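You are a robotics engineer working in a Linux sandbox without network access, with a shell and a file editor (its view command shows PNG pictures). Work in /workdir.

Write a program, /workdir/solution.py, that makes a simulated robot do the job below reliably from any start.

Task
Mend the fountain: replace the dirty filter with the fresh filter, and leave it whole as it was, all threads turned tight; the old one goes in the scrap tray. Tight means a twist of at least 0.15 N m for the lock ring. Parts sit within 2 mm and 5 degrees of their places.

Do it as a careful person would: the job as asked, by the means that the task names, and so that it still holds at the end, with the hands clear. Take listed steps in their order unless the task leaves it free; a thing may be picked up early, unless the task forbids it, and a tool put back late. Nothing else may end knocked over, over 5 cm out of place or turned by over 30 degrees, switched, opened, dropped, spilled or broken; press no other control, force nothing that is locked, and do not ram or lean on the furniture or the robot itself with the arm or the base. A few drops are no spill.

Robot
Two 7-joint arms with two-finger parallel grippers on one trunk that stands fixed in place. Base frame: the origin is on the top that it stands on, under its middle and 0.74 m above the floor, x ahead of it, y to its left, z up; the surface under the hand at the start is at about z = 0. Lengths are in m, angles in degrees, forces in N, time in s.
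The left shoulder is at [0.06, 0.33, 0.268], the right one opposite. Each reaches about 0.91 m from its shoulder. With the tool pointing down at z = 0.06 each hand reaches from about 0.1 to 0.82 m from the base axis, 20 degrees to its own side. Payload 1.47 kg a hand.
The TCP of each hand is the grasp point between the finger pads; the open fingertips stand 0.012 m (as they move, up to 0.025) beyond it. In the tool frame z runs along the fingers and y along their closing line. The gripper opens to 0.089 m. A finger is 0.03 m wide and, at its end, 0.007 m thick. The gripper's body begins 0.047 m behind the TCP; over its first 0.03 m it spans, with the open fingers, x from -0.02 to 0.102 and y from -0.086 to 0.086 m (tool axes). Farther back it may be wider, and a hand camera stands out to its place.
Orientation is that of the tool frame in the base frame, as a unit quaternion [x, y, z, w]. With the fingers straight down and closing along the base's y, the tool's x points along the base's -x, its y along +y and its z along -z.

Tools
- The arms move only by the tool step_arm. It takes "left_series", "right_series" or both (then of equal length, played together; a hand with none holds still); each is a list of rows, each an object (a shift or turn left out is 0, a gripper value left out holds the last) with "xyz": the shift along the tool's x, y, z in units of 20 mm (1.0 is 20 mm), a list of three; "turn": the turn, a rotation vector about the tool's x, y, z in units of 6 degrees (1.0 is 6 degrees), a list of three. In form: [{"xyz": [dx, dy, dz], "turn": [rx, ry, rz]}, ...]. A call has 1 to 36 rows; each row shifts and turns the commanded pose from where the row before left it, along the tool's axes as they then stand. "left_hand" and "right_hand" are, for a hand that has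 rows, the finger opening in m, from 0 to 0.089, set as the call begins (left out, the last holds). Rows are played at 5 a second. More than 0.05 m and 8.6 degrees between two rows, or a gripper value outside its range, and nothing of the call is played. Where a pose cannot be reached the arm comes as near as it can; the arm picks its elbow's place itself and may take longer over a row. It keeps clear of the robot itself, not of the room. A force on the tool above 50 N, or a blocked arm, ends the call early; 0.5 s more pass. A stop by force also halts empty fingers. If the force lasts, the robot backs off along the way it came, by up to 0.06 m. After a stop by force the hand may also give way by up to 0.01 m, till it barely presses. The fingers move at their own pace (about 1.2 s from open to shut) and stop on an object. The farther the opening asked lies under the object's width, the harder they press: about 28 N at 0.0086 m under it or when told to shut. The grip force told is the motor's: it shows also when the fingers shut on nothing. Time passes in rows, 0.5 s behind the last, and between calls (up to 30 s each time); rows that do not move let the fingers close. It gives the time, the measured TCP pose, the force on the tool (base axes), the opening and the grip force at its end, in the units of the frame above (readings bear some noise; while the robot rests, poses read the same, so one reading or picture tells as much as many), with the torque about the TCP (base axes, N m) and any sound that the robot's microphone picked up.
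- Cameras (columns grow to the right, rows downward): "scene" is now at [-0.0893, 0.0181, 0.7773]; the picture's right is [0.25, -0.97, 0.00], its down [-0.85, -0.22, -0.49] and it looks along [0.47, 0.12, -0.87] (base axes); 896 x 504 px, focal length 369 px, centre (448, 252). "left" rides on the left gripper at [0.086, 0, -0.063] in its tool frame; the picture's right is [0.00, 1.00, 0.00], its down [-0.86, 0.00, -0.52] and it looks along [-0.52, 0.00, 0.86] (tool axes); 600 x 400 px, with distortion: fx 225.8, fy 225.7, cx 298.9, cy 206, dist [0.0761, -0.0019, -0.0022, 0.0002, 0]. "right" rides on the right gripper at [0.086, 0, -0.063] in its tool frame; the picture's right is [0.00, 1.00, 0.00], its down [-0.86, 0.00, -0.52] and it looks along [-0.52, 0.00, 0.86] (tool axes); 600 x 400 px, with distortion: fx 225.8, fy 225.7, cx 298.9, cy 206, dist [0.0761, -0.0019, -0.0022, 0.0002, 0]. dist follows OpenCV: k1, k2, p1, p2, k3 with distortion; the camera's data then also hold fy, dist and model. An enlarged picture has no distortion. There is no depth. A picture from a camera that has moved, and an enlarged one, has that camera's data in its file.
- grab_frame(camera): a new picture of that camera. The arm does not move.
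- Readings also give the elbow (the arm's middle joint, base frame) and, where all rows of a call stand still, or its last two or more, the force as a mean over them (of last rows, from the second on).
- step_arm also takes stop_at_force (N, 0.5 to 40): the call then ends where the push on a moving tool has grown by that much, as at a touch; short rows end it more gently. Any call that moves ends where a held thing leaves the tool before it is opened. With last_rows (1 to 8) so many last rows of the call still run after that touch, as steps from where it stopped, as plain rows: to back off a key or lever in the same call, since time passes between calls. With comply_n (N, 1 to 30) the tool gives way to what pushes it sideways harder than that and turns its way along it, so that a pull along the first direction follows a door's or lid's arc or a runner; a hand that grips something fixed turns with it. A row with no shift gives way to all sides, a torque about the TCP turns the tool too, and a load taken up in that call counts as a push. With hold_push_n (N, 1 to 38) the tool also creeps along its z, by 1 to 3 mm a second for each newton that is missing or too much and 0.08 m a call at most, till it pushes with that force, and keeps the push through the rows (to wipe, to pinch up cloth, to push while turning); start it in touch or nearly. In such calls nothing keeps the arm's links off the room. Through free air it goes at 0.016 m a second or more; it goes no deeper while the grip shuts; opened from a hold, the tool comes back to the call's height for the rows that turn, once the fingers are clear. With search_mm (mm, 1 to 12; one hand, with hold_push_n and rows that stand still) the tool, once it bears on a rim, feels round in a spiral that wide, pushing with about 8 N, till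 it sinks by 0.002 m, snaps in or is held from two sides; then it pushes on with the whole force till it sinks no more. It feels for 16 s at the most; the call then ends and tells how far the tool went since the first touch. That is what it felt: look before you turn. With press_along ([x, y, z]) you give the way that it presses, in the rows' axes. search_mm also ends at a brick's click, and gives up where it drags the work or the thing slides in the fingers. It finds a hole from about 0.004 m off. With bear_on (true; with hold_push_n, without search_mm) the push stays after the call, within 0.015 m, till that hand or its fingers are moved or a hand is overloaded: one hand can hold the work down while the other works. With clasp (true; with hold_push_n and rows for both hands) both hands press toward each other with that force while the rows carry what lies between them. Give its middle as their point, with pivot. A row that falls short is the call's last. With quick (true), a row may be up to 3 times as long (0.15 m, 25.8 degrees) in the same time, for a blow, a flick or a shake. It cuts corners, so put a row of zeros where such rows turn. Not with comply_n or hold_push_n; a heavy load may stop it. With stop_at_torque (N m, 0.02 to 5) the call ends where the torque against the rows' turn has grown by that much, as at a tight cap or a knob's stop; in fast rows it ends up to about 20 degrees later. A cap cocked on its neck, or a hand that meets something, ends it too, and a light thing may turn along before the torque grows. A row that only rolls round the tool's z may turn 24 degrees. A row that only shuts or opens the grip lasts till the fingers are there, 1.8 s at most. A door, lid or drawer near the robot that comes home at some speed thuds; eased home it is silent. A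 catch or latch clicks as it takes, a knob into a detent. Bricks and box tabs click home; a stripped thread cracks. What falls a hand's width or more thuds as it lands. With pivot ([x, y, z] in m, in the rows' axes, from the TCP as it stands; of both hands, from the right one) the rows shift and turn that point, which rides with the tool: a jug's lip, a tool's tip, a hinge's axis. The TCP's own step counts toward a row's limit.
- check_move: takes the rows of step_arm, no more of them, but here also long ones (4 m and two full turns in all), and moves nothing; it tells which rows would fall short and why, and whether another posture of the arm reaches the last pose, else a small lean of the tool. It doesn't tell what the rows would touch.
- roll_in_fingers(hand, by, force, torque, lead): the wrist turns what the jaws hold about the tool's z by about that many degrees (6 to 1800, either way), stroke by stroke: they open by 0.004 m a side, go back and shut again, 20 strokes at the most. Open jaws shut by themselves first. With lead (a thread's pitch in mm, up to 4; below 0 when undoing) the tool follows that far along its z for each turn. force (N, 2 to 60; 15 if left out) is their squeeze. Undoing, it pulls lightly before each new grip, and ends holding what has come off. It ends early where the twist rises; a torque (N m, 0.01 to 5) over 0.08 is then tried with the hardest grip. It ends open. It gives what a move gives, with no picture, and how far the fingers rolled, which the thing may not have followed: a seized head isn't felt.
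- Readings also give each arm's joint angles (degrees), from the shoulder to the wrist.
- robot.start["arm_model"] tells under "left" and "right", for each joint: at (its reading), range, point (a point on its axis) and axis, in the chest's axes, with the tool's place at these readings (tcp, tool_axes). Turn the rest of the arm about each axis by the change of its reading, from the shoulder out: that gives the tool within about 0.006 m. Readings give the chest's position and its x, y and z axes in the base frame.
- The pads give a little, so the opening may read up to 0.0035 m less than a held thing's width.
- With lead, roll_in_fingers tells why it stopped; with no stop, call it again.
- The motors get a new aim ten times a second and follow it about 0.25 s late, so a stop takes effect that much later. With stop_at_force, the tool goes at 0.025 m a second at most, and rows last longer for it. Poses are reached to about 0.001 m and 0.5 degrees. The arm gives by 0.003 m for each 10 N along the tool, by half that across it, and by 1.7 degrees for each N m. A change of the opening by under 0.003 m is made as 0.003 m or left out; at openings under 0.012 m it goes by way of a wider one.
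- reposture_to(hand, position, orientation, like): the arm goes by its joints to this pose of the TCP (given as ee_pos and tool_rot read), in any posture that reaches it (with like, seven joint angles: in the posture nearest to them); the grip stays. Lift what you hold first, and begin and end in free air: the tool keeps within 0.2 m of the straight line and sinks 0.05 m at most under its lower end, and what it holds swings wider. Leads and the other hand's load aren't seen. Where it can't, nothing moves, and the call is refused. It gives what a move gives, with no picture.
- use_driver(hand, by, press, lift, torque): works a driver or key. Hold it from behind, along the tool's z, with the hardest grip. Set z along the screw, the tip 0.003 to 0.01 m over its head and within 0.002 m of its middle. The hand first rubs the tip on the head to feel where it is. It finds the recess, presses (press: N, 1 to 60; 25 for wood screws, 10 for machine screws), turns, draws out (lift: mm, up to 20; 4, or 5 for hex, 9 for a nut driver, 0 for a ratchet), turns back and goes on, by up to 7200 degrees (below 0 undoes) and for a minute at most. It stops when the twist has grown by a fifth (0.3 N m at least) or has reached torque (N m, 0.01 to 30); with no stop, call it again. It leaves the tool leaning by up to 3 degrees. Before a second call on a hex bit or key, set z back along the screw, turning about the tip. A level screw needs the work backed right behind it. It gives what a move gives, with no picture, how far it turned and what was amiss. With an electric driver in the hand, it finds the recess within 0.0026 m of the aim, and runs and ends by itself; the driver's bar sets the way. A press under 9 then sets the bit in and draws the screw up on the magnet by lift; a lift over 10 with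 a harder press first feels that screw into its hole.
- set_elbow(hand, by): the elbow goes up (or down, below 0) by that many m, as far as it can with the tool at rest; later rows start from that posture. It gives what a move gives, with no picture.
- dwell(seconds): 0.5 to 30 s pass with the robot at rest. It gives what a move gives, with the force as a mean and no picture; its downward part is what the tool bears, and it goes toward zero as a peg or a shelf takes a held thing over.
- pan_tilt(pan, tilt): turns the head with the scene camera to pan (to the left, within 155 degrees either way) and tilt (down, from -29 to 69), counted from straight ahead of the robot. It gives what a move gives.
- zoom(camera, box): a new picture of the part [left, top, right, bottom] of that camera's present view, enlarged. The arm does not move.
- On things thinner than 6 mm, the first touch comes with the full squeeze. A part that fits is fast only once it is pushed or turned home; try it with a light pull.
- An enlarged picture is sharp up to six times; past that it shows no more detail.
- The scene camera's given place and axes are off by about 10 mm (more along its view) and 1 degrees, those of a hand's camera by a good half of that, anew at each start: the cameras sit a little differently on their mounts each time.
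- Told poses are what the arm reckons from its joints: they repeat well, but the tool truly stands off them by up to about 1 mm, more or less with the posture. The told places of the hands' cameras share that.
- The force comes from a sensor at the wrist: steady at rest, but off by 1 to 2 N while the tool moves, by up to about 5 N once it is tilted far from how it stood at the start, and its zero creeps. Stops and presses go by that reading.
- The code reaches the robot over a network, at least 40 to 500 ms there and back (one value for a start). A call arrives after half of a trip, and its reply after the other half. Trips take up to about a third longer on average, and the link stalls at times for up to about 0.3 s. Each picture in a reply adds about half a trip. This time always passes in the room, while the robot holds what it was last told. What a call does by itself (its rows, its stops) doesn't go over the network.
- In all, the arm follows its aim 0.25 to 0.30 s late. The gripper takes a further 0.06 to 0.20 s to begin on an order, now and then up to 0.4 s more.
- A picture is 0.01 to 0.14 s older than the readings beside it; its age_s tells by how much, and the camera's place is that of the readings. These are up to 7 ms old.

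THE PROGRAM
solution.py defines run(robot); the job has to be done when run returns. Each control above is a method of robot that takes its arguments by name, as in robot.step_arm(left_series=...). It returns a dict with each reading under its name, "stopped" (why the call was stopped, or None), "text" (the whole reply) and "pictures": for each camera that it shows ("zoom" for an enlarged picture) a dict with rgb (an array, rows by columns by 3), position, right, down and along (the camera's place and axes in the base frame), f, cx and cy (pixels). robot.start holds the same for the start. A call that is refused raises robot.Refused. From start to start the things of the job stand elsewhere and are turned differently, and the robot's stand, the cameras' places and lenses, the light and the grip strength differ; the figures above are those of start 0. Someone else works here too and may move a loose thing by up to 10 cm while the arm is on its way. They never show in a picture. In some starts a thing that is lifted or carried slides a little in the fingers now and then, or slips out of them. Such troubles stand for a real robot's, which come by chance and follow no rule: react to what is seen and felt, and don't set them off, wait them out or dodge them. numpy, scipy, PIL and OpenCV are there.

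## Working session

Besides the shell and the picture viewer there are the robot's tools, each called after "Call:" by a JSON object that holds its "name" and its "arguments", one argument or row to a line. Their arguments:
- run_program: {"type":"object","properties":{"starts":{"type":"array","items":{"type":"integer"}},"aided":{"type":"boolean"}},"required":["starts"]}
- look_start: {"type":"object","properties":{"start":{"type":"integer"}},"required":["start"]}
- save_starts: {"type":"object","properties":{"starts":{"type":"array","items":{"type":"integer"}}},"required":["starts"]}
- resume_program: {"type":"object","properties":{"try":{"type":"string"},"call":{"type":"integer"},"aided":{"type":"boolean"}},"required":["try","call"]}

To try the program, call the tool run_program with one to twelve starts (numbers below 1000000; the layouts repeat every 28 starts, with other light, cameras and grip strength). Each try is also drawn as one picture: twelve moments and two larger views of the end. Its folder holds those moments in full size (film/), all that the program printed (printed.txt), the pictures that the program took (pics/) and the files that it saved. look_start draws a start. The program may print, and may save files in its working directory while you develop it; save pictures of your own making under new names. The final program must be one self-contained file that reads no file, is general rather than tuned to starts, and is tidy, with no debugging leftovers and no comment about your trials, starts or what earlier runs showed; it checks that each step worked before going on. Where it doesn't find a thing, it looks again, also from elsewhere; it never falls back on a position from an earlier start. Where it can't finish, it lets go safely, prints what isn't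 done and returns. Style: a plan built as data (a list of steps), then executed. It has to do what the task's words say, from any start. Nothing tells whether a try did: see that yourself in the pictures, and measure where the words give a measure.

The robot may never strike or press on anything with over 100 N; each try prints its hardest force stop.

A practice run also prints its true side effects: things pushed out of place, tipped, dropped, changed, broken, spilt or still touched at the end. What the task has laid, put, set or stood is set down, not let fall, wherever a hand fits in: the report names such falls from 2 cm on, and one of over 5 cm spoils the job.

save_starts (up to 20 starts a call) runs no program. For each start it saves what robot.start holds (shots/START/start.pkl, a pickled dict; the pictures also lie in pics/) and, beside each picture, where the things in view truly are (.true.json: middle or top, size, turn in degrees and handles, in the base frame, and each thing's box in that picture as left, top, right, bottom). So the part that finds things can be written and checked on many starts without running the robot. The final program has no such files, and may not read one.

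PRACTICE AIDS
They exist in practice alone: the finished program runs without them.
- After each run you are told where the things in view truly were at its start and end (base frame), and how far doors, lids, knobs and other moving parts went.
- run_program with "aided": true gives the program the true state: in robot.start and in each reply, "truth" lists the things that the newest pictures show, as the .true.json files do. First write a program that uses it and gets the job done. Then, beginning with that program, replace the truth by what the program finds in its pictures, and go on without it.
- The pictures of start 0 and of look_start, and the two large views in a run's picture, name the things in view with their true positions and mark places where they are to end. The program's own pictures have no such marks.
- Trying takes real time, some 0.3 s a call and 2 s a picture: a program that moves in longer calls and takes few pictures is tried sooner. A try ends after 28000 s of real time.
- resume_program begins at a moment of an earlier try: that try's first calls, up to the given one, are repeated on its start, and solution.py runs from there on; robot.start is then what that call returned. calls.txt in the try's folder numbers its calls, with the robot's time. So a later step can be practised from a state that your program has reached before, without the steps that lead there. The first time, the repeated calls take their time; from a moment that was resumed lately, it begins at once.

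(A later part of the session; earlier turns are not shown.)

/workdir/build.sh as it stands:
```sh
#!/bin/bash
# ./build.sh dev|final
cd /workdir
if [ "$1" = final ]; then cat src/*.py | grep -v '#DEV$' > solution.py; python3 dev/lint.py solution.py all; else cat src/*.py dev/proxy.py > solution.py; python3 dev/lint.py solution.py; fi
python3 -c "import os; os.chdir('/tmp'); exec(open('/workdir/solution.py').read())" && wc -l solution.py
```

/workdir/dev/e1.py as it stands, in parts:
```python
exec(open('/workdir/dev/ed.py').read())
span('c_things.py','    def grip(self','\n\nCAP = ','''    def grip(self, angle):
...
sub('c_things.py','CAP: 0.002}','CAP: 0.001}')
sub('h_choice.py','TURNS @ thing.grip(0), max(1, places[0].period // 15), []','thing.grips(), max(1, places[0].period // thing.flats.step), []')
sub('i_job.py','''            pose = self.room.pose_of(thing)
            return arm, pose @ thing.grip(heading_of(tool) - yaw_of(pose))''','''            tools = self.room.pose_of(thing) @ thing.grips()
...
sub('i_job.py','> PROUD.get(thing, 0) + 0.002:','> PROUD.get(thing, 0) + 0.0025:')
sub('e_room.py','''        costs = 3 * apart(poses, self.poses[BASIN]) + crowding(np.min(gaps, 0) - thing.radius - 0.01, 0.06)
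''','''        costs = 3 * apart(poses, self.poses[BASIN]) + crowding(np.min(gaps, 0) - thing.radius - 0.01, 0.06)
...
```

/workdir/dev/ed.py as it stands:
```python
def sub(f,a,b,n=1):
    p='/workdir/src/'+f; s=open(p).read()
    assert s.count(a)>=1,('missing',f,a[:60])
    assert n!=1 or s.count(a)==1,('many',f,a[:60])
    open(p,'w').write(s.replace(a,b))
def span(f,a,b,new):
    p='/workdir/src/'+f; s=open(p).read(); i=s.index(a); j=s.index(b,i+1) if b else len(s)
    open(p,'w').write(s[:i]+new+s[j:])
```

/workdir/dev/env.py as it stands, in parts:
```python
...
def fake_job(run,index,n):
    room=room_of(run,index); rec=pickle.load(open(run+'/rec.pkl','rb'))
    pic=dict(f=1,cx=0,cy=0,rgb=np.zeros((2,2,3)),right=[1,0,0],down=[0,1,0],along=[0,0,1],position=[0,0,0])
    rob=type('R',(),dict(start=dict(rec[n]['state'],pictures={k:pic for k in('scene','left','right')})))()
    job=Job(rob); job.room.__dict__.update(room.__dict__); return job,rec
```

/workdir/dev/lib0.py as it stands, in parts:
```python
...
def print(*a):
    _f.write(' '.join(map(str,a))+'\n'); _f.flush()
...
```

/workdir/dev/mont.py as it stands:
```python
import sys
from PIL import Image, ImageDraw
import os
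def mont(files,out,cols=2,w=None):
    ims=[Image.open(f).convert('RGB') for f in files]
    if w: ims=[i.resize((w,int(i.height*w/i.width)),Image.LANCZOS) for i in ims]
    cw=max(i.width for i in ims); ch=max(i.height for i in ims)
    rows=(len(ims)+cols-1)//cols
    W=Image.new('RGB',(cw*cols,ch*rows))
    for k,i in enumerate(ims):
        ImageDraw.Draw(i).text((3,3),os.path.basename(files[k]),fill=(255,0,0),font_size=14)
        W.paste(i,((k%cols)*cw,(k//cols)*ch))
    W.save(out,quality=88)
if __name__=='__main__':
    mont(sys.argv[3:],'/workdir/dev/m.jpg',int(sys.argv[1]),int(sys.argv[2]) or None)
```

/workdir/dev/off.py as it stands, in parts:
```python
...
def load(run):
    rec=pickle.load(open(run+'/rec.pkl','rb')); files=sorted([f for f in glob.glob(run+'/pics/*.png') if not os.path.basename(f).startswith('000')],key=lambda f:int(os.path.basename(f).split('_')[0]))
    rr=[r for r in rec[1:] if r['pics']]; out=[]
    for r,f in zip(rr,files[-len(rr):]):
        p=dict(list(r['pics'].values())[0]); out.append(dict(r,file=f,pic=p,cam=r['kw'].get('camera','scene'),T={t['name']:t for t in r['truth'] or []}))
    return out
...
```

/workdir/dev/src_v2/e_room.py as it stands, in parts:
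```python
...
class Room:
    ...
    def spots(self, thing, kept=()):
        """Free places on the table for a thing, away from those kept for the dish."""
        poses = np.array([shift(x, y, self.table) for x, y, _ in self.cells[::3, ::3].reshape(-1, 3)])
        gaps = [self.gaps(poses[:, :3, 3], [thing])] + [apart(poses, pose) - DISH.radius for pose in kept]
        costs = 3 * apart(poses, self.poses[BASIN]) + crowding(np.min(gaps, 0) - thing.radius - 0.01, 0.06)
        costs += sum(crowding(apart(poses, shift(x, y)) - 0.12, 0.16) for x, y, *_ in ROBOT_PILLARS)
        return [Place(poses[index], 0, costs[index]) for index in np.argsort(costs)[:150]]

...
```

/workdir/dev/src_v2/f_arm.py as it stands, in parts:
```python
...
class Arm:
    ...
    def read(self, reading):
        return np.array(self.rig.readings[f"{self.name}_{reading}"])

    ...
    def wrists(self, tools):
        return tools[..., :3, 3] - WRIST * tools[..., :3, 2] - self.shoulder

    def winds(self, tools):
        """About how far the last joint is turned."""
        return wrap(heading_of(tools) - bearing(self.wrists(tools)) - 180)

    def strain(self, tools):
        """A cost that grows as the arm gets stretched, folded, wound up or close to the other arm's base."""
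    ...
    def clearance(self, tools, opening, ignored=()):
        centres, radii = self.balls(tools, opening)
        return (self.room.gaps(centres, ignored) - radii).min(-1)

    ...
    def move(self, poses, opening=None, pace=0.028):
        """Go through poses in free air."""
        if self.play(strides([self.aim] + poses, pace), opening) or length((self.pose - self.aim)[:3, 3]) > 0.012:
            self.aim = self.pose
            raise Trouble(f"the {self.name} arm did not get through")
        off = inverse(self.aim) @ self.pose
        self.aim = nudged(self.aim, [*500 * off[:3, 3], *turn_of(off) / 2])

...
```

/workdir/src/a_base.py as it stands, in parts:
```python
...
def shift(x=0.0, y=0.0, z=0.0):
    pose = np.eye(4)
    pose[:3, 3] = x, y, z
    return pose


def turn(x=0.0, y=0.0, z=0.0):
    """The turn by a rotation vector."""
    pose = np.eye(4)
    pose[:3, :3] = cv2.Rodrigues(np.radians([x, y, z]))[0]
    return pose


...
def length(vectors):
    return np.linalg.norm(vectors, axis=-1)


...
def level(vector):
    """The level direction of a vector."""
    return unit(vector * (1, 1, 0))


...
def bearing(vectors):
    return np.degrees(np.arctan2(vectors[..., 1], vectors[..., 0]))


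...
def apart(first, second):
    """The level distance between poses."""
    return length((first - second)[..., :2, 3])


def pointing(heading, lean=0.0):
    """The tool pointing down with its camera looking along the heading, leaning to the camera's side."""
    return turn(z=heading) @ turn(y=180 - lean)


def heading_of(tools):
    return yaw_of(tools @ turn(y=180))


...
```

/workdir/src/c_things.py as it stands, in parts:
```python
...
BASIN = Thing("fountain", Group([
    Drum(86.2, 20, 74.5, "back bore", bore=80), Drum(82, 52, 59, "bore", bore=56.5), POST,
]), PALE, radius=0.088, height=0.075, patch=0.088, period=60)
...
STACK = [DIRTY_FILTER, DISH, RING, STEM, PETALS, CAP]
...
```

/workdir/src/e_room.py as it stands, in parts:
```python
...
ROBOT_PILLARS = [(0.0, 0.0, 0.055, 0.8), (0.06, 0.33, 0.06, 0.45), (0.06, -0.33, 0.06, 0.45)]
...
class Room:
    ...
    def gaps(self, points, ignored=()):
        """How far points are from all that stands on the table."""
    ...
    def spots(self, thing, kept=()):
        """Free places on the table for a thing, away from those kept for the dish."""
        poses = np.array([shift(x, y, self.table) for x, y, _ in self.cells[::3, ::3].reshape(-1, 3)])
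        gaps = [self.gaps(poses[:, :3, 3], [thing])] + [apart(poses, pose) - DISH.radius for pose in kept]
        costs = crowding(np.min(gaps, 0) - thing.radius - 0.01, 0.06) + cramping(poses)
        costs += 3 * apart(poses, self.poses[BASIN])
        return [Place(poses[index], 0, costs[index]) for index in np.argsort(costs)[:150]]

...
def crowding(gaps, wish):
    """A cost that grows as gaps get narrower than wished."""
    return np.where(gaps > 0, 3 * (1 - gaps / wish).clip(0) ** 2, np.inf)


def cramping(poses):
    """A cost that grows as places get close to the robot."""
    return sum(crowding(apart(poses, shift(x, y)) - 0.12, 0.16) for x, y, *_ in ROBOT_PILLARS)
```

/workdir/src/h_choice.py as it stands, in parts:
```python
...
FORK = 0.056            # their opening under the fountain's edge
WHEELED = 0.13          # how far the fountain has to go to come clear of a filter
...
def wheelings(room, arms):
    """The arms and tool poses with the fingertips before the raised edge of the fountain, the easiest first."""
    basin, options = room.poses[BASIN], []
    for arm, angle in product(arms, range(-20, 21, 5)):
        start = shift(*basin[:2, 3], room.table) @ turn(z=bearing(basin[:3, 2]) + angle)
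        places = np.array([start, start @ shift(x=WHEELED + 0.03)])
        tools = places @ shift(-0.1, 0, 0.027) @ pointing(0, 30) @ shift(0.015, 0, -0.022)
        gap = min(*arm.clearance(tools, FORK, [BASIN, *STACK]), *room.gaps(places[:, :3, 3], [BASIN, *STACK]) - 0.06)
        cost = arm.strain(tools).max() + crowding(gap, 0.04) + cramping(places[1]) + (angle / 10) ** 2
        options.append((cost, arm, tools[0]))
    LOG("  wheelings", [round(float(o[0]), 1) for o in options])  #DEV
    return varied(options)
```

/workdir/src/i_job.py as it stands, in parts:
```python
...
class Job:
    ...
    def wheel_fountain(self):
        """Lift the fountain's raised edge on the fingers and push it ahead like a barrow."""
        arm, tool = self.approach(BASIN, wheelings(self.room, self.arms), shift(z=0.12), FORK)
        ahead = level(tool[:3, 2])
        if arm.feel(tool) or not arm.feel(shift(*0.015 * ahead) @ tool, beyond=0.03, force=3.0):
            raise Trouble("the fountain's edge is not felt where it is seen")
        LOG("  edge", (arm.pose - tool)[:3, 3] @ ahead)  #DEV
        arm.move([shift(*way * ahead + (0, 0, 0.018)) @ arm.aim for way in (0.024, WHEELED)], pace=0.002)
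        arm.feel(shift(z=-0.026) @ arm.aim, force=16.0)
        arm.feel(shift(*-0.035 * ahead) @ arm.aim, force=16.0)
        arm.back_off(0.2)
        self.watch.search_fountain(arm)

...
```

```bash
cd /workdir && cat > /tmp/t.py <<'P'
exec(open('/workdir/dev/env.py').read())
np.set_printoptions(precision=3,suppress=True,linewidth=200)
job,rec=fake_job('runs/031_start13',3,53); room=job.room; arm=job.arms[1]; basin=room.poses[BASIN]
for angle in range(-20,41,5):
    start = shift(*basin[:2, 3], room.table) @ turn(z=bearing(basin[:3, 2]) + angle)
    places = np.array([start, start @ shift(x=.11), start @ shift(x=WHEELED + 0.03)])
    tools = places @ shift(-0.1, 0, 0.027) @ pointing(0, 30) @ shift(0.015, 0, -0.022)
    print(angle, round(heading_of(tools[0])), arm.strain(tools), length(arm.wrists(tools)[:,:2]), arm.winds(tools).round(), arm.clearance(tools, FORK, [BASIN, *STACK]), room.gaps(places[:, :3, 3], [BASIN, *STACK]) - 0.06, cramping(places))
P
python3 /tmp/t.py
```

```text
-20 39 [inf inf inf] [0.123 0.095 0.12 ] [ -48. -107. -131.] [-0.045 -0.045 -0.045] [0.068 0.05  0.02 ] [0.972 0.    0.   ]
-15 44 [inf inf inf] [0.139 0.107 0.126] [ -49. -100. -123.] [-0.029 -0.045 -0.041] [0.068 0.057 0.029] [0.972 0.    0.   ]
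-10 49 [6.855   inf   inf] [0.155 0.119 0.133] [ -50.  -95. -117.] [-0.015 -0.043 -0.036] [0.068 0.065 0.04 ] [0.972 0.    0.   ]
-5 54 [4.994   inf   inf] [0.172 0.131 0.14 ] [ -50.  -89. -110.] [-0.001 -0.032 -0.03 ] [0.068 0.074 0.051] [0.972 0.    0.   ]
0 59 [3.567 8.654 8.173] [0.188 0.143 0.147] [ -49.  -85. -105.] [ 0.007 -0.02  -0.024] [0.068 0.083 0.062] [0.972 0.004 0.   ]
5 64 [2.502 6.979 7.112] [0.204 0.155 0.154] [-48. -80. -99.] [ 0.015 -0.009 -0.017] [0.068 0.093 0.075] [0.972 0.014 0.   ]
10 69 [1.724 5.582 6.152] [0.22  0.166 0.162] [-47. -76. -94.] [ 0.024 -0.002 -0.009] [0.068 0.102 0.087] [0.972 0.033 0.   ]
15 74 [1.167 4.436 5.295] [0.236 0.178 0.17 ] [-46. -72. -89.] [ 0.009  0.006 -0.006] [0.068 0.107 0.101] [0.972 0.061 0.   ]
20 79 [0.777 3.506 4.54 ] [0.251 0.189 0.177] [-44. -69. -84.] [-0.01   0.014 -0.   ] [0.068 0.103 0.114] [0.972 0.101 0.   ]
25 84 [0.508 2.758 3.88 ] [0.266 0.2   0.185] [-43. -65. -79.] [-0.028  0.023  0.005] [0.068 0.095 0.125] [0.972 0.155 0.   ]
30 89 [0.328 2.163 3.31 ] [0.281 0.211 0.192] [-41. -61. -75.] [-0.028  0.032  0.011] [0.068 0.087 0.118] [0.972 0.224 0.011]
35 94 [0.208 1.692 2.82 ] [0.295 0.221 0.199] [-40. -58. -70.] [-0.028  0.04   0.017] [0.068 0.079 0.108] [0.972 0.31  0.055]
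40 99 [0.13  1.322 2.402] [0.308 0.231 0.207] [-38. -55. -66.] [-0.028  0.048  0.023] [0.068 0.07  0.098] [0.972 0.415 0.152]
```

```bash
cd /workdir && cat > /tmp/e.py <<'P'
exec(open('dev/ed.py').read())
sub('h_choice.py','''range(-20, 21, 5)''','''range(-15, 16, 5)''')
sub('h_choice.py','''start @ shift(x=WHEELED + 0.03)])''','''shift(*(WHEELED + 0.03) * level(basin[:3, 2])) @ start])''')
sub('h_choice.py','''        cost = arm.strain(tools).max() + crowding(gap, 0.04) + cramping(places[1]) + (angle / 10) ** 2
        options.append((cost, arm, tools[0]))''','''        options.append((arm.strain(tools).max() + crowding(gap, 0.04) + (angle / 10) ** 2, arm, tools[0]))''')
sub('e_room.py','''        costs = crowding(np.min(gaps, 0) - thing.radius - 0.01, 0.06) + cramping(poses)
        costs += 3 * apart(poses, self.poses[BASIN])
''','''        costs = 3 * apart(poses, self.poses[BASIN]) + crowding(np.min(gaps, 0) - thing.radius - 0.01, 0.06)
        costs += sum(crowding(apart(poses, shift(x, y)) - 0.12, 0.16) for x, y, *_ in ROBOT_PILLARS)
''')
span('e_room.py','\n\ndef cramping',None,'')
sub('i_job.py','''        arm.move([shift(*way * ahead + (0, 0, 0.018)) @ arm.aim for way in (0.024, WHEELED)], pace=0.002)
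''','''        ways = 0.024 * ahead, WHEELED * level(self.room.poses[BASIN][:3, 2])
        arm.move([shift(*way + (0, 0, 0.018)) @ arm.aim for way in ways], pace=0.002)
''')
P
python3 /tmp/e.py && ./build.sh dev && cat > /tmp/t.py <<'P'
exec(open('/workdir/dev/env.py').read())
for run,n in (('031_start13',53),('031_start10',40)):
    job,rec=fake_job('runs/'+run,3,n)
    for a,t in wheelings(job.room,job.arms): print(a.name,t[:3,3].round(3),heading_of(t))
P
python3 /tmp/t.py; tail -5 src/e_room.py; cat dev/show.sh
```

```text
1519 solution.py
  wheelings [inf, inf, inf, inf, inf, inf, inf, inf, inf, inf, inf, inf, 6.6, 6.3]
right [ 0.21 -0.41  0.03] 74.1984530880492
  wheelings [inf, inf, inf, inf, inf, inf, inf, 3.4, 1.3, 0.3, 0.1, 0.3, 1.1, 2.3]
right [ 0.13 -0.74  0.04] 77.78841526122416


def crowding(gaps, wish):
    """A cost that grows as gaps get narrower than wished."""
    return np.where(gaps > 0, 3 * (1 - gaps / wish).clip(0) ** 2, np.inf)
#!/bin/bash
# compact log: joins truth lines
for d in "$@"; do echo "=== $d"; python3 - "$d" <<'PY'
import sys,re
t=open(sys.argv[1]+'/log.txt').read()
t=re.sub(r'\n\s+vs truth\s*',' || ',t).replace(' tilt 0 ',' ').replace(', ',',').replace('hand would fall short','')
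t=re.sub(r'(left|right) : row [\d,]+ ','',t)
print('\n'.join(l[:190] for l in t.split('\n')))
PY
done
```

Call:
{"name": "run_program", "arguments": {
  "starts": [4,10,13,21],
  "aided": true
}}

```text
start 4: the program ran to its end; ended at 244 s after 125 calls; force stops 1, the hardest at 52 N; side effects: none; picture: runs/032_start4/film.png
truly, at the start (base frame, m): fountain basin middle [0.27, -0.171, 0.079], turned -124.0 degrees; drinking dish middle [0.27, -0.171, 0.081], turned -124.0 degrees; fresh filter middle [0.245, -0.281, 0.008], turned -101.0 degrees; flower stem middle [0.271, -0.167, 0.121], turned -126.0 degrees; petal ring middle [0.271, -0.166, 0.143], turned -127.0 degrees; lock ring middle [0.27, -0.17, 0.099], turned -124.0 degrees; nozzle cap middle [0.271, -0.165, 0.16], turned -124.0 degrees; scrap top [0.222, 0.118, -0.001], turned 68.0 degrees; steel cat dish middle [0.392, -0.462, 0.016], turned -78.0 degrees; fountain leaflet middle [0.496, 0.148, 0.127], turned -86.0 degrees
truly, at the end (base frame, m): fountain basin middle [0.27, -0.208, 0.075], turned -119.0 degrees; drinking dish middle [0.27, -0.208, 0.076], turned -119.0 degrees; fresh filter middle [0.258, -0.387, 0.006], turned -100.0 degrees; flower stem middle [0.27, -0.208, 0.117], turned -122.0 degrees; petal ring middle [0.27, -0.208, 0.139], turned -124.0 degrees; lock ring middle [0.27, -0.208, 0.095], turned -119.0 degrees; nozzle cap middle [0.27, -0.208, 0.155], turned -119.0 degrees; scrap top [0.222, 0.118, -0.001], turned 68.0 degrees; clay flowerpot middle [0.464, 0.472, 0.058], turned -78.0 degrees; steel cat dish middle [0.392, -0.462, 0.016], turned -78.0 degrees
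free the fresh filter if the fountain stands on it: something is in the way of the fresh filter
free the fresh filter if the fountain stands on it: the fountain does not stand level
pull off the nozzle cap: the petals are not felt where they are seen
pull off the nozzle cap: the petals are not felt where they are seen
pull off the nozzle cap: the petals are not felt where they are seen
Not done: pull off the nozzle cap; take off the petal ring; take off the flower stem; unscrew the lock ring; take off the drinking dish; put the dirty filter in the scrap tray; put in the fresh filter; put back the drinking dish; put back the lock ring; tighten the lock ring; put back the flower stem; put back the petal ring; put back the nozzle cap; press the nozzle cap home; take the hands clear

start 10: the program ran to its end; ended at 298 s after 128 calls; force stops 0; side effects: none; picture: runs/032_start10/film.png
truly, at the start (base frame, m): fountain basin middle [0.158, -0.599, 0.093], turned -93.0 degrees; drinking dish middle [0.158, -0.598, 0.094], turned -93.0 degrees; fresh filter middle [0.145, -0.658, 0.01], turned -47.0 degrees; flower stem middle [0.16, -0.589, 0.134], turned -93.0 degrees; petal ring middle [0.161, -0.584, 0.155], turned -92.0 degrees; lock ring middle [0.159, -0.594, 0.112], turned -93.0 degrees; nozzle cap middle [0.162, -0.582, 0.171], turned -93.0 degrees; scrap top [-0.092, -0.14, 0.003], turned -57.0 degrees; fountain leaflet middle [0.255, -0.176, 0.131], turned -49.0 degrees; clay flowerpot middle [0.119, 0.114, 0.062], turned -57.0 degrees; steel cat dish middle [0.387, -0.783, 0.02], turned -57.0 degrees
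truly, at the end (base frame, m): fountain basin middle [0.181, -0.49, 0.079], turned -94.0 degrees; drinking dish middle [0.18, -0.491, 0.08], turned -93.0 degrees; fresh filter middle [0.146, -0.66, 0.01], turned -47.0 degrees; flower stem middle [0.181, -0.491, 0.121], turned -94.0 degrees; petal ring middle [0.181, -0.49, 0.143], turned -95.0 degrees; lock ring middle [0.181, -0.49, 0.099], turned -94.0 degrees; nozzle cap middle [0.181, -0.49, 0.159], turned -94.0 degrees; scrap top [-0.092, -0.14, 0.003], turned -57.0 degrees; steel cat dish middle [0.387, -0.783, 0.02], turned -57.0 degrees
find the fresh filter: the fresh filter is not to be seen
find the fresh filter: the fresh filter is not to be seen
find the fresh filter: the fresh filter is not to be seen
Not done: find the fresh filter; pull off the nozzle cap; take off the petal ring; take off the flower stem; unscrew the lock ring; take off the drinking dish; put the dirty filter in the scrap tray; put in the fresh filter; put back the drinking dish; put back the lock ring; tighten the lock ring; put back the flower stem; put back the petal ring; put back the nozzle cap; press the nozzle cap home; take the hands clear

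start 13: the program ran to its end; ended at 230 s after 101 calls; force stops 0; side effects: none; picture: runs/032_start13/film.png
truly, at the start (base frame, m): fountain basin middle [0.254, -0.282, 0.084], turned -112.0 degrees; drinking dish middle [0.254, -0.282, 0.085], turned -112.0 degrees; fresh filter middle [0.218, -0.335, 0.001], turned -76.0 degrees; flower stem middle [0.259, -0.274, 0.125], turned -111.0 degrees; petal ring middle [0.261, -0.27, 0.146], turned -111.0 degrees; lock ring middle [0.256, -0.278, 0.103], turned -112.0 degrees; nozzle cap middle [0.263, -0.268, 0.162], turned -112.0 degrees; dirty filter middle [0.252, -0.285, 0.067], turned -112.0 degrees; scrap top [0.276, 0.216, -0.006], turned -94.0 degrees; fountain leaflet middle [0.565, -0.094, 0.123], turned -97.0 degrees; steel cat dish middle [0.268, -0.586, 0.012], turned -94.0 degrees; steel cat dish middle [0.538, -0.467, 0.012], turned -94.0 degrees
truly, at the end (base frame, m): fountain basin middle [0.311, -0.175, 0.07], turned -109.0 degrees; drinking dish middle [0.311, -0.176, 0.072], turned -109.0 degrees; fresh filter middle [0.214, -0.343, 0.001], turned -76.0 degrees; flower stem middle [0.311, -0.175, 0.112], turned -109.0 degrees; petal ring middle [0.311, -0.175, 0.134], turned -112.0 degrees; lock ring middle [0.311, -0.175, 0.09], turned -109.0 degrees; nozzle cap middle [0.311, -0.175, 0.151], turned -109.0 degrees; scrap top [0.276, 0.216, -0.006], turned -94.0 degrees; clay flowerpot middle [0.37, 0.459, 0.043], turned -94.0 degrees; steel cat dish middle [0.268, -0.586, 0.012], turned -94.0 degrees
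pull off the nozzle cap: the petals are not felt where they are seen
pull off the nozzle cap: the petals are not felt where they are seen
pull off the nozzle cap: the petals are not felt where they are seen
Not done: pull off the nozzle cap; take off the petal ring; take off the flower stem; unscrew the lock ring; take off the drinking dish; put the dirty filter in the scrap tray; put in the fresh filter; put back the drinking dish; put back the lock ring; tighten the lock ring; put back the flower stem; put back the petal ring; put back the nozzle cap; press the nozzle cap home; take the hands clear

start 21: the program ran to its end; ended at 200 s after 101 calls; force stops 0; side effects: none; picture: runs/032_start21/film.png
truly, at the start (base frame, m): fountain basin middle [0.275, -0.196, 0.078], turned -127.0 degrees; drinking dish middle [0.275, -0.195, 0.08], turned -127.0 degrees; fresh filter middle [0.247, -0.317, 0.006], turned -104.0 degrees; flower stem middle [0.275, -0.193, 0.12], turned -127.0 degrees; petal ring middle [0.275, -0.192, 0.142], turned -127.0 degrees; lock ring middle [0.275, -0.194, 0.098], turned -127.0 degrees; nozzle cap middle [0.276, -0.191, 0.158], turned -127.0 degrees; dirty filter middle [0.275, -0.197, 0.061], turned -127.0 degrees; scrap top [0.248, 0.2, -0.002], turned -80.0 degrees; steel cat dish middle [0.44, -0.579, 0.015], turned -80.0 degrees; fountain leaflet middle [0.57, -0.041, 0.126], turned -80.0 degrees; steel cat dish middle [0.672, -0.396, 0.015], turned -80.0 degrees
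truly, at the end (base frame, m): fountain basin middle [0.273, -0.198, 0.074], turned -127.0 degrees; drinking dish middle [0.273, -0.198, 0.075], turned -127.0 degrees; fresh filter middle [0.25, -0.378, 0.005], turned -103.0 degrees; flower stem middle [0.273, -0.198, 0.116], turned -128.0 degrees; petal ring middle [0.273, -0.198, 0.138], turned -126.0 degrees; lock ring middle [0.273, -0.198, 0.094], turned -127.0 degrees; nozzle cap middle [0.273, -0.198, 0.154], turned -127.0 degrees; scrap top [0.248, 0.2, -0.002], turned -80.0 degrees; clay flowerpot middle [0.279, 0.459, 0.046], turned -80.0 degrees; steel cat dish middle [0.44, -0.579, 0.015], turned -80.0 degrees
pull off the nozzle cap: the petals are not felt where they are seen
pull off the nozzle cap: the petals are not felt where they are seen
pull off the nozzle cap: the petals are not felt where they are seen
Not done: pull off the nozzle cap; take off the petal ring; take off the flower stem; unscrew the lock ring; take off the drinking dish; put the dirty filter in the scrap tray; put in the fresh filter; put back the drinking dish; put back the lock ring; tighten the lock ring; put back the flower stem; put back the petal ring; put back the nozzle cap; press the nozzle cap home; take the hands clear
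```

```bash
cd /workdir && for s in 4 10 13 21; do dev/show.sh runs/032_start$s | sed -n '/3 free/,$p' | head -34 | cut -c1-150; done; python3 dev/rec.py runs/032_start21 68 78 | cut -c1-200; ls dev/*.py
```

```text
[55] t=106.2 3 free the fresh filter if the fountain stands on it
  holds fresh filter [('r',5.1,101)] 1
  measure fresh filter 0.57 True || [-0.4,1.1,0.3] 0 tilt 3 [58]
TROUBLE [60] something is in the way of the fresh filter 
  holds fresh filter [('r',5.0,101)] 1
  measure fresh filter 0.58 True || [-0.2,0.3,0.5] 0 tilt 2 [67]
  seized 0.0328 [0.2,-1.0,0.2] [0.2,-0.3,2.1]
  STOPPED [72] stopped in row 36 (right hand): the force on the tool passed its limit at 52 N (the readings are from after the stop); the commanded po
  sight right 0.65 [0.2703,-0.2081,-0.0003] 3.6 || [-0.6,-0.1,0.6] 0 tilt 4 [77]
TROUBLE [77] the fountain does not stand level 
  holds fresh filter [('r',4.1,106)] 2
  measure fresh filter 0.61 True || [-0.4,0.4,0.7] 0 tilt 1 [82]
  seized 0.0328 [-0.2,-0.7,0.0] [2.1,1.0,2.1]
  sight right 0.59 [0.2697,-0.2063,-0.0057] 0.3 || [-0.5,1.4,-0.7] -1 [92]
[92] t=179.0 4 find the fresh filter
[92] t=179.0 5 pull off the nozzle cap
  holds petal ring [('l',1.7,90)] 7
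  fountain 0.66 || [0.3,0.4,0.2] -4 [98] || [0.1,0.8,0.2] -1 [98]
  on post petal ring 0.82 True [0.0,-0.5,-0.2] 0.3 || [0.5,0.5,0.0] 0 [98]
TROUBLE [100] the petals are not felt where they are seen 
  holds petal ring [('l',0.1,87)] 7
  fountain 0.84 || [0.0,0.6,-0.0] 0 [107] || [0.2,0.7,-0.0] -1 [107]
  on post petal ring 0.83 True [0.1,-0.1,-0.3] 0.2 || [0.3,0.7,-0.3] 1 [107]
TROUBLE [109] the petals are not felt where they are seen 
  holds petal ring [('l',0.1,88)] 7
  fountain 0.82 || [-0.1,0.2,0.1] -1 [116] || [0.1,0.3,0.1] -1 [116]
  on post petal ring 0.81 True [0.1,0.1,0.1] 0.0 || [0.1,0.4,0.2] 0 [116]
TROUBLE [118] the petals are not felt where they are seen 
real 202 cpu 16 {'check_move': [26,7.4],'step_arm': [63,158.0],'grab_frame': [19,11.5],'zoom': [17,7.5]}

[38] t=74.5 3 free the fresh filter if the fountain stands on it
  wheelings [inf,inf,inf,inf,inf,inf,inf,3.4,1.3,0.3,0.1,0.3,1.1,2.3]
  edge 0.0354
  sight right 0.76 [0.1808,-0.4903,-0.0008] 0.1 || [-0.2,-0.5,0.2] 0 [49]
[49] t=124.0 4 find the fresh filter
  find fresh filter 0.42
  search fresh filter scene 0.28
  search fresh filter left 0.33
  measure fresh filter 0.19 True || [-75.8,1001.2,4.5] 7 [54]
  search fresh filter left 0.33
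  measure fresh filter 0.21 True || [-74.1,980.5,1.7] 12 [58]
  search fresh filter left 0.32
  measure fresh filter 0.21 False || [-98.4,309.1,-3.2] -27 [62]
  search fresh filter right 0.41
  measure fresh filter 0.39 True || [240.9,-123.6,5.7] 29 [66]
  search fresh filter right 0.35
  measure fresh filter 0.3 True || [383.2,138.5,4.2] 3 [70]
  search fresh filter right 0.29
TROUBLE [75] the fresh filter is not to be seen 
  find fresh filter 0.42
  search fresh filter scene 0.28
  search fresh filter left 0.32
  measure fresh filter 0.17 True || [-91.0,995.5,-2.7] -24 [80]
  search fresh filter left 0.32
  measure fresh filter 0.22 True || [-94.2,974.6,-1.3] 0 [84]
  search fresh filter left 0.28
  search fresh filter right 0.4
  measure fresh filter 0.4 True || [240.6,-123.9,5.1] 27 [91]
  search fresh filter right 0.39
  measure fresh filter 0.32 True || [383.4,138.0,3.7] 11 [95]
  search fresh filter right 0.31
  measure fresh filter 0.23 True || [-77.8,325.7,4.0] -2 [99]
TROUBLE [101] the fresh filter is not to be seen 
  find fresh filter 0.42
[53] t=105.2 3 free the fresh filter if the fountain stands on it
  wheelings [inf,inf,inf,inf,inf,inf,inf,inf,inf,inf,inf,inf,6.7,6.8]
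  edge 0.0327
  sight right 0.7 [0.3104,-0.176,-0.0091] 0.1 || [-0.5,-0.9,0.9] 0 [64]
[64] t=152.1 4 find the fresh filter
  find fresh filter 0.38
  search fresh filter scene 0.67
  measure fresh filter 0.78 True || [1.6,-0.8,-0.1] 0 [68] || [1.6,-0.8,0.4] 0 [68]
[68] t=165.6 5 pull off the nozzle cap
  holds petal ring [('l',1.6,101)] 6
  fountain 0.64 || [-0.0,-0.3,1.0] -3 [72] || [0.3,-0.3,1.0] 0 [72]
  on post petal ring 0.79 True [-0.0,0.9,0.3] 0.3 || [0.1,0.6,1.2] 0 [72]
TROUBLE [75] the petals are not felt where they are seen 
  holds petal ring [('l',0.1,98)] 6
  fountain 0.83 || [-0.3,-0.3,0.9] 0 [82] || [-0.3,0.4,0.9] 0 [82]
  on post petal ring 0.84 True [0.1,0.3,-0.2] 0.1 || [-0.3,0.7,0.6] 0 [82]
TROUBLE [85] the petals are not felt where they are seen 
  holds petal ring [('l',0.1,98)] 6
  fountain 0.83 || [-0.3,-0.2,0.7] 0 [92] || [-0.3,0.6,0.7] 0 [92]
  on post petal ring 0.81 True [0.0,0.3,-0.2] 0.3 || [-0.3,0.9,0.5] 0 [92]
TROUBLE [94] the petals are not felt where they are seen 
real 211 cpu 21 {'check_move': [23,10.3],'step_arm': [49,161.5],'grab_frame': [15,9.5],'zoom': [14,7.3]}

[55] t=101.8 3 free the fresh filter if the fountain stands on it
  holds fresh filter [('r',4.2,99)] 2
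  measure fresh filter 0.64 True || [-0.6,1.1,0.9] 1 tilt 1 [58]
  seized 0.0328 [0.8,-0.7,-0.2] [-0.4,-0.2,0.1]
  sight right 0.73 [0.271,-0.1966,-0.0057] 0.1 || [-2.1,1.2,0.3] 0 [68]
[68] t=136.2 4 find the fresh filter
[68] t=136.2 5 pull off the nozzle cap
  holds petal ring [('l',1.6,83)] 7
  fountain 0.83 || [-0.5,-0.4,0.1] 0 [74] || [-0.0,-0.4,0.1] 0 [74]
  on post petal ring 0.84 True [0.1,-0.2,-0.7] 0.3 || [0.1,-0.7,-0.6] 1 [74]
TROUBLE [76] the petals are not felt where they are seen 
  holds petal ring [('l',0.1,82)] 7
  fountain 0.86 || [-0.6,-0.4,-0.4] 0 [83] || [-0.3,-0.4,-0.4] 0 [83]
  on post petal ring 0.82 True [0.1,-0.1,-0.3] 0.2 || [-0.1,-0.5,-0.7] 1 [83]
TROUBLE [85] the petals are not felt where they are seen 
  holds petal ring [('l',0.1,82)] 7
  fountain 0.84 || [-1.2,-0.4,-0.4] 1 [92] || [-0.9,-0.5,-0.4] 0 [92]
  on post petal ring 0.84 True [-0.0,-0.1,-0.3] 0.6 || [-0.8,-0.6,-0.7] 1 [92]
TROUBLE [94] the petals are not felt where they are seen 
real 145 cpu 14 {'check_move': [24,6.9],'step_arm': [49,109.6],'grab_frame': [14,7.9],'zoom': [14,6.3]}

68 zoom r
70 step_ r series=13 p 291.6,-606.9,397.7 z 0.27,-0.32,-0.91 yaw 130.0 F -0.2,0.7,-0.2 T -0.13,-0.04,-0.03 w56.0  
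72 step_ l series=36 hand=0.048 p 313.9,-138.2,349.5 z -0.00,-0.69,-0.72 yaw 90.2 F 0.3,-0.1,-0.1 T 0.03,0.07,-0.03 w48.0  
73 step_ l series=7 hand=0.048 p 275.8,-172.4,208.6 z -0.08,-0.70,-0.71 yaw 83.1 F 0.0,-0.1,-0.1 T 0.04,0.03,0.00 w48.0  
74 zoom l
75 step_ l series=1 p 276.6,-174.8,208.4 z -0.10,-0.70,-0.71 yaw 82.2 F 0.2,-0.2,-0.3 T 0.01,0.07,-0.03 w48.0  
76 step_ l series=17 force=2.0 p 277.5,-174.8,156.6 z -0.10,-0.70,-0.70 yaw 82.3 F 0.0,-0.2,-0.1 T 0.03,0.04,0.00 w48.4  
77 grab_ l
78 step_ l series=1 hand=0.06 p 277.3,-174.8,156.6 z -0.10,-0.70,-0.70 yaw 82.3 F 0.2,-0.3,-0.2 T 0.05,0.06,-0.02 w60.1  
dev/col.py
dev/col2.py
dev/collect.py
dev/dims.py
dev/e1.py
dev/ed.py
dev/env.py
dev/lay.py
dev/lib0.py
dev/lint.py
dev/maps.py
dev/mont.py
dev/off.py
dev/probe_self.py
dev/proxy.py
dev/rec.py
dev/shapes0.py
dev/t1.py
dev/t2.py
dev/t3.py
dev/t4.py
dev/t5.py
dev/t6.py
dev/t7.py
dev/t8.py
dev/t9.py
dev/u1.py
dev/u2.py
dev/v0.py
dev/widths.py
dev/x.py
```

```bash
cd /workdir && cat dev/x.py; cat runs/030_start10/log.txt | cut -c1-170 | head -20; python3 dev/rec.py runs/032_start4 58 77 | cut -c1-200; cat > /tmp/t.py <<'P'
import pickle
rec=pickle.load(open('runs/032_start4/rec.pkl','rb'))
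for r in rec[58:92]:
    if r['truth']: print(r['n'],[(t['centre'],t['tilt']) for t in r['truth'] if t['name'] in('fresh filter','fountain basin')])
print(rec[72]['text'][:600])
P
python3 /tmp/t.py; ls runs/032_start10/pics | grep png | tr '\n' ' '
```

```text
def _run(robot):
    job = RESTORE(robot, None, 5); room = job.room; helper, arm = job.arms
    for lean, a in ((45, 15), (45, 16.5), (45, 20), (45, 22), (45, 24), (55, 12), (55, 14), (55, 17), (55, 20)):
        petals = room.pose_of(PETALS)
        frames = np.array([petals @ turn(z=a) for a in range(30, 360, 60)])
        tools = frames @ shift(a / 1000, 0, 0.002) @ pointing(0, -lean) @ shift(0.015, 0, -SHUT_TIP)
        costs = arm.strain(tools) + crowding(arm.clearance(tools, 0.036, [BASIN, *STACK]), 0.04)
        tool, frame = tools[costs.argmin()], frames[costs.argmin()]
        arm.travel(shift(z=0.04) @ tool, 0.034, then=[tool]); arm.settle(shift(z=0.015) @ tool)
        t = arm.feel(tool, beyond=0.006, force=2.0); off = (inverse(frame) @ (arm.pose - tool))[:3, 3] * 1000
        arm.set_fingers(0.0); w = arm.opening; start = arm.aim; job.rig.heard = ''
        for k in range(1, 5):
            arm.play(strides([arm.aim, about(carry(frame, (a / 1000, 0, 0.0225)), turn(*3 * k * frame[:3, 1])) @ start], 0.0015, 1.0))
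            if 'pop' in job.rig.heard: break
        LOG('RES', lean, a, t, off.round(1), w, arm.opening, k, job.rig.heard, arm.read('contact_force'))
        arm.play(strides([arm.aim, start], 0.0015, 1.5)); arm.set_fingers(0.04); arm.back_off(0.04); TRUTH(job, 'right', 'cap', 'petal')
        if 'pop' in job.rig.heard: job.press_home(CAP)
        job.watch.measure_on_post(arm, PETALS)
  HEARD pop [7]
RES 45 15 True [0.3, 0.4, -0.2] 0.0237 0.0237 2 pop [-0.7, 0.9, 3.8]
   truth petal ring [169.0, -541.0, 143.0] y-98.0 t0; nozzle cap [169.0, -542.0, 160.0] y-94.0 t0;
  holds nozzle cap [('r', 0.4, 116)] 22
  fountain 0.61
      vs truth  [0.1, 0.5, 0.5] -4 tilt 0 [14]
      vs truth  [-0.4, 0.4, 0.5] 0 tilt 0 [14]
  on post nozzle cap 0.95 True [0.2, -0.1, 0.3] 0.0
      vs truth  [-0.2, 0.4, -0.2]  tilt 0 [14]
  pressed 20 pop [0.3, -1.3, 0.8] [-0.1, -0.1, 2.1] stopped in row 14 (right hand): the force on the tool changed by as much as was asked; the commanded pose now lies on 
  HEARD snap [20]
  pressed 28 popsnap [-0.1, -0.8, -0.4] [0.5, 0.0, 1.7] stopped in row 14 (right hand): the force on the tool changed by as much as was asked; the commanded pose now lies
  fountain 0.62
      vs truth  [0.1, 0.3, 0.4] -4 tilt 0 [23]
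      vs truth  [-0.1, -0.2, 0.4] 0 tilt 0 [23]
  on post nozzle cap 0.94 True [0.2, -0.0, -0.2] 0.2
      vs truth  [0.2, -0.1, 0.3]  tilt 0 [23]
  fountain 0.61
      vs truth  [-0.1, 0.1, 0.3] 0 tilt 0 [24]
      vs truth  [-0.1, -0.2, 0.3] 0 tilt 0 [24]
58 zoom r
59 step_ r series=2 p 244.9,-283.7,116.2 z -0.04,0.50,-0.87 yaw 94.3 F -0.1,-0.1,0.0 T 0.02,0.01,-0.01 w55.9  
60 step_ r series=20 force=5.0 p 244.7,-284.9,75.2 z -0.04,0.50,-0.87 yaw 94.3 F -0.1,0.1,0.2 T -0.03,0.01,0.00 w55.9 in row 10 : the force on the tool change 
61 grab_ l
62 grab_ r
63 step_ r series=1 hand=0.068 p 245.1,-284.5,75.4 z -0.04,0.50,-0.87 yaw 94.3 F -0.1,-0.1,0.3 T -0.02,0.00,-0.01 w68.0  
64 step_ r series=7 p 244.4,-284.5,114.6 z -0.04,0.50,-0.87 yaw 94.3 F -0.4,0.4,0.0 T -0.04,-0.02,-0.02 w68.0  
66 step_ r series=3 hand=0.056 p 252.4,-294.5,116.4 z -0.09,0.50,-0.86 yaw 100.7 F -0.1,0.3,0.3 T -0.07,0.00,0.00 w55.9  
67 zoom r
68 step_ r series=2 p 245.7,-283.9,115.8 z -0.05,0.50,-0.86 yaw 94.7 F 0.5,0.4,0.1 T -0.05,0.07,0.03 w55.9  
69 step_ r series=1 p 245.5,-284.3,116.7 z -0.04,0.50,-0.86 yaw 94.1 F -0.1,0.2,0.3 T -0.05,0.00,-0.01 w55.9  
70 step_ r series=21 force=5.0 p 245.1,-284.8,32.0 z -0.03,0.50,-0.87 yaw 94.2 F 0.0,0.2,0.5 T -0.05,0.03,0.00 w55.9  
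71 step_ r series=1 hand=0.0 p 245.2,-285.1,32.6 z -0.04,0.50,-0.87 yaw 94.2 F 0.2,-0.3,2.1 T -0.06,0.00,-0.01 w32.8  
72 step_ r series=36 p 252.6,-333.1,32.4 z -0.04,0.50,-0.87 yaw 94.3 F -1.6,-2.6,0.9 T -0.01,0.12,0.08 w32.8 in row 36 : the force on the tool passed 
73 step_ r series=1 hand=0.056 p 253.9,-333.3,32.3 z -0.04,0.50,-0.87 yaw 94.3 F -0.1,0.1,-0.1 T -0.01,0.00,-0.01 w55.9  
74 step_ r series=7 p 253.4,-332.8,114.8 z -0.04,0.50,-0.87 yaw 94.3 F 0.2,0.0,0.1 T -0.01,0.05,0.02 w55.9  
75 step_ r series=20 p 253.0,-333.2,235.2 z -0.03,0.50,-0.87 yaw 94.2 F 0.3,0.0,-0.4 T 0.04,0.05,0.02 w55.9  
76 grab_ r
77 zoom r
58 [([0.27, -0.171, 0.079], 4), ([0.245, -0.281, 0.008], 3)]
59 [([0.27, -0.171, 0.079], 4), ([0.245, -0.281, 0.008], 3)]
60 [([0.271, -0.171, 0.079], 4), ([0.245, -0.28, 0.008], 3)]
61 [([0.27, -0.171, 0.079], 4), ([0.245, -0.28, 0.008], 3)]
62 [([0.27, -0.171, 0.079], 4), ([0.245, -0.28, 0.008], 3)]
63 [([0.27, -0.171, 0.079], 4), ([0.245, -0.28, 0.008], 2)]
64 [([0.27, -0.171, 0.079], 4), ([0.245, -0.28, 0.008], 2)]
65 [([0.27, -0.171, 0.079], 4), ([0.245, -0.28, 0.008], 2)]
66 [([0.27, -0.171, 0.079], 4), ([0.245, -0.28, 0.008], 2)]
67 [([0.27, -0.171, 0.079], 4), ([0.245, -0.28, 0.008], 2)]
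68 [([0.27, -0.171, 0.079], 4), ([0.245, -0.28, 0.008], 2)]
69 [([0.27, -0.171, 0.079], 4), ([0.245, -0.28, 0.008], 2)]
70 [([0.27, -0.171, 0.079], 4), ([0.245, -0.28, 0.007], 2)]
71 [([0.27, -0.171, 0.08], 4), ([0.245, -0.28, 0.006], 0)]
72 [([0.271, -0.203, 0.079], 4), ([0.253, -0.328, 0.006], 0)]
73 [([0.271, -0.203, 0.079], 4), ([0.253, -0.328, 0.006], 1)]
74 [([0.271, -0.203, 0.079], 4), ([0.253, -0.328, 0.006], 1)]
75 [([0.271, -0.203, 0.079], 4), ([0.253, -0.328, 0.006], 1)]
76 [([0.271, -0.203, 0.079], 4), ([0.253, -0.328, 0.006], 1)]
77 [([0.271, -0.203, 0.079], 4), ([0.253, -0.328, 0.006], 1)]
78 [([0.271, -0.203, 0.079], 4), ([0.253, -0.328, 0.006], 1)]
79 [([0.271, -0.203, 0.079], 4), ([0.253, -0.328, 0.006], 1)]
80 [([0.271, -0.203, 0.079], 4), ([0.253, -0.328, 0.006], 1)]
81 [([0.271, -0.203, 0.079], 4), ([0.253, -0.328, 0.006], 1)]
82 [([0.271, -0.203, 0.079], 4), ([0.253, -0.328, 0.006], 1)]
83 [([0.271, -0.203, 0.079], 4), ([0.253, -0.328, 0.006], 1)]
84 [([0.271, -0.203, 0.079], 4), ([0.253, -0.328, 0.006], 1)]
85 [([0.271, -0.203, 0.079], 4), ([0.253, -0.328, 0.006], 0)]
86 [([0.27, -0.208, 0.075], 0), ([0.257, -0.377, 0.02], 14)]
87 [([0.27, -0.208, 0.075], 0), ([0.258, -0.387, 0.006], 0)]
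88 [([0.27, -0.208, 0.075], 0), ([0.258, -0.387, 0.006], 0)]
89 [([0.27, -0.208, 0.075], 0), ([0.258, -0.387, 0.006], 0)]
90 [([0.27, -0.208, 0.075], 0), ([0.258, -0.387, 0.006], 0)]
91 [([0.27, -0.208, 0.075], 0), ([0.258, -0.387, 0.006], 0)]
time: 138.8
left_ee_pos: [0.29, 0.605, 0.3975]
left_tool_rot: [0.885, 0.413, 0.195, -0.091]
left_contact_force: [-1.0, -0.6, 1.0]
left_ft_torque: [0.05, -0.08, -0.01]
left_width: 0.0887
left_grip_force: 0.1
left_joint angles: [-73.0, -44.2, 14.5, 133.2, 15.8, 65.9, -13.7]
left_elbow: [0.0231, 0.1662, 0.5139]
right_ee_pos: [0.2526, -0.3331, 0.0324]
right_tool_rot: [0.709, -0.657, -0.189, -0.176]
right_contact_force: [-1.6, -2.6, 0.9]
right_ft_torque: [-0.01, 0.12, 0.08]
right_width: 0.0328
right_grip_force: 27.5
right_joint angles: [-40.1, -16.2, 17.8, 172.2, 43.9, 48.1, 25.0]
right_elbow: [0.0
000_left.png 000_right.png 000_scene.png 008_scene.png 009_zoom.png 010_left.png 014_left.png 017_left.png 022_right.png 023_zoom.png 027_right.png 030_right.png 037_zoom.png 041_zoom.png 045_zoom.png 048_zoom.png 066_right.png 067_zoom.png 071_scene.png 072_left.png 073_zoom.png 077_left.png 078_zoom.png 081_left.png 082_zoom.png 086_right.png 087_zoom.png 091_right.png 092_zoom.png 096_right.png 099_left.png 100_right.png 102_scene.png 103_left.png 104_zoom.png 107_left.png 108_zoom.png 112_left.png 116_right.png 117_zoom.png 120_right.png 121_zoom.png 125_right.png 126_zoom.png 129_left.png 130_right.png 131_scene.png 132_left.png 135_left.png 136_zoom.png 140_left.png 141_zoom.png 144_right.png 145_zoom.png 149_right.png 150_zoom.png 153_right.png 157_left.png 158_right.png 
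```

```bash
cd /workdir && python3 - <<'P'
import pickle
rec=pickle.load(open('runs/032_start4/rec.pkl','rb'))
print(rec[72]['text'][600:1500]); print(rec[71]['state']['right_joint angles'])
for n in (85,86,87): print(rec[n]['state']['right_joint angles'],rec[n]['state']['right_ee_pos'],rec[n]['extra'])
P
python3 dev/mont.py 2 600 runs/032_start10/pics/066_right.png runs/032_start10/pics/071_scene.png runs/032_start10/pics/091_right.png runs/032_start4/pics/067_zoom.png
```

```text
44, -0.2959, 0.563]
right joints allow a turn about the tool's z of: [150.0, -210.0]
chest position: [0.0001, -0.0002, 0.2679]
chest axes: [[1.0, 0.0, 0.0], [0.0, 1.0, 0.0], [0.0, 0.0, 1.0]]
head pan, tilt: [0.7, 63.8]
stops so far: 1, the hardest at 52 N
stopped in row 36 (right hand): the force on the tool passed its limit at 52 N (the readings are from after the stop); the commanded pose is now the measured one
[-31.2, -23.0, 23.7, 177.0, 55.3, 48.3, 29.4]
[-38.7, -16.1, 16.6, 172.1, 43.2, 48.0, 25.7] [0.2527, -0.3321, 0.0324] {'stops so far': '1, the hardest at 52 N'}
[-26.5, -26.1, 3.8, 175.3, 24.1, 41.1, 42.2] [0.2568, -0.3743, 0.0467] {'stops so far': '1, the hardest at 52 N'}
[-29.2, -8.9, -7.2, 165.5, 28.8, 47.8, 24.9] [0.2577, -0.3912, 0.0335] {'stops so far': '1, the hardest at 52 N'}Traceback (most recent call last):
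  File "/workdir/dev/mont.py", line 15, in <module>
    mont(sys.argv[3:],'/workdir/dev/m.jpg',int(sys.argv[1]),int(sys.argv[2]) or None)
    ~~~~^^^^^^^^^^^^^^^^^^^^^^^^^^^^^^^^^^^^^^^^^^^^^^^^^^^^^^^^^^^^^^^^^^^^^^^^^^^^^
  File "/workdir/dev/mont.py", line 5, in mont
    ims=[Image.open(f).convert('RGB') for f in files]
         ~~~~~~~~~~^^^
    fp = builtins.open(filename, "rb")
FileNotFoundError: [Errno 2] No such file or directory: 'runs/032_start4/pics/067_zoom.png'
```

View /workdir/dev/m.jpg

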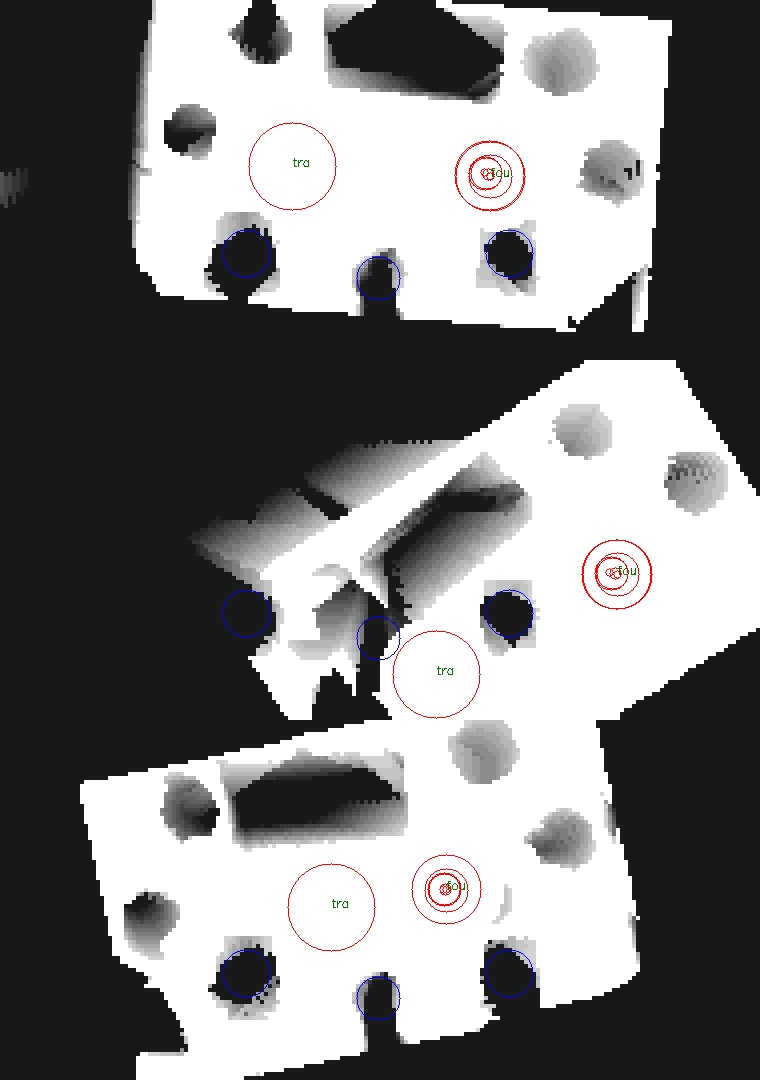

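```bash
cd /workdir && python3 dev/mont.py 2 600 runs/032_start10/pics/066_right.png runs/032_start10/pics/071_scene.png runs/032_start10/pics/086_right.png runs/032_start10/pics/091_right.png
```

```text
(no output)
```

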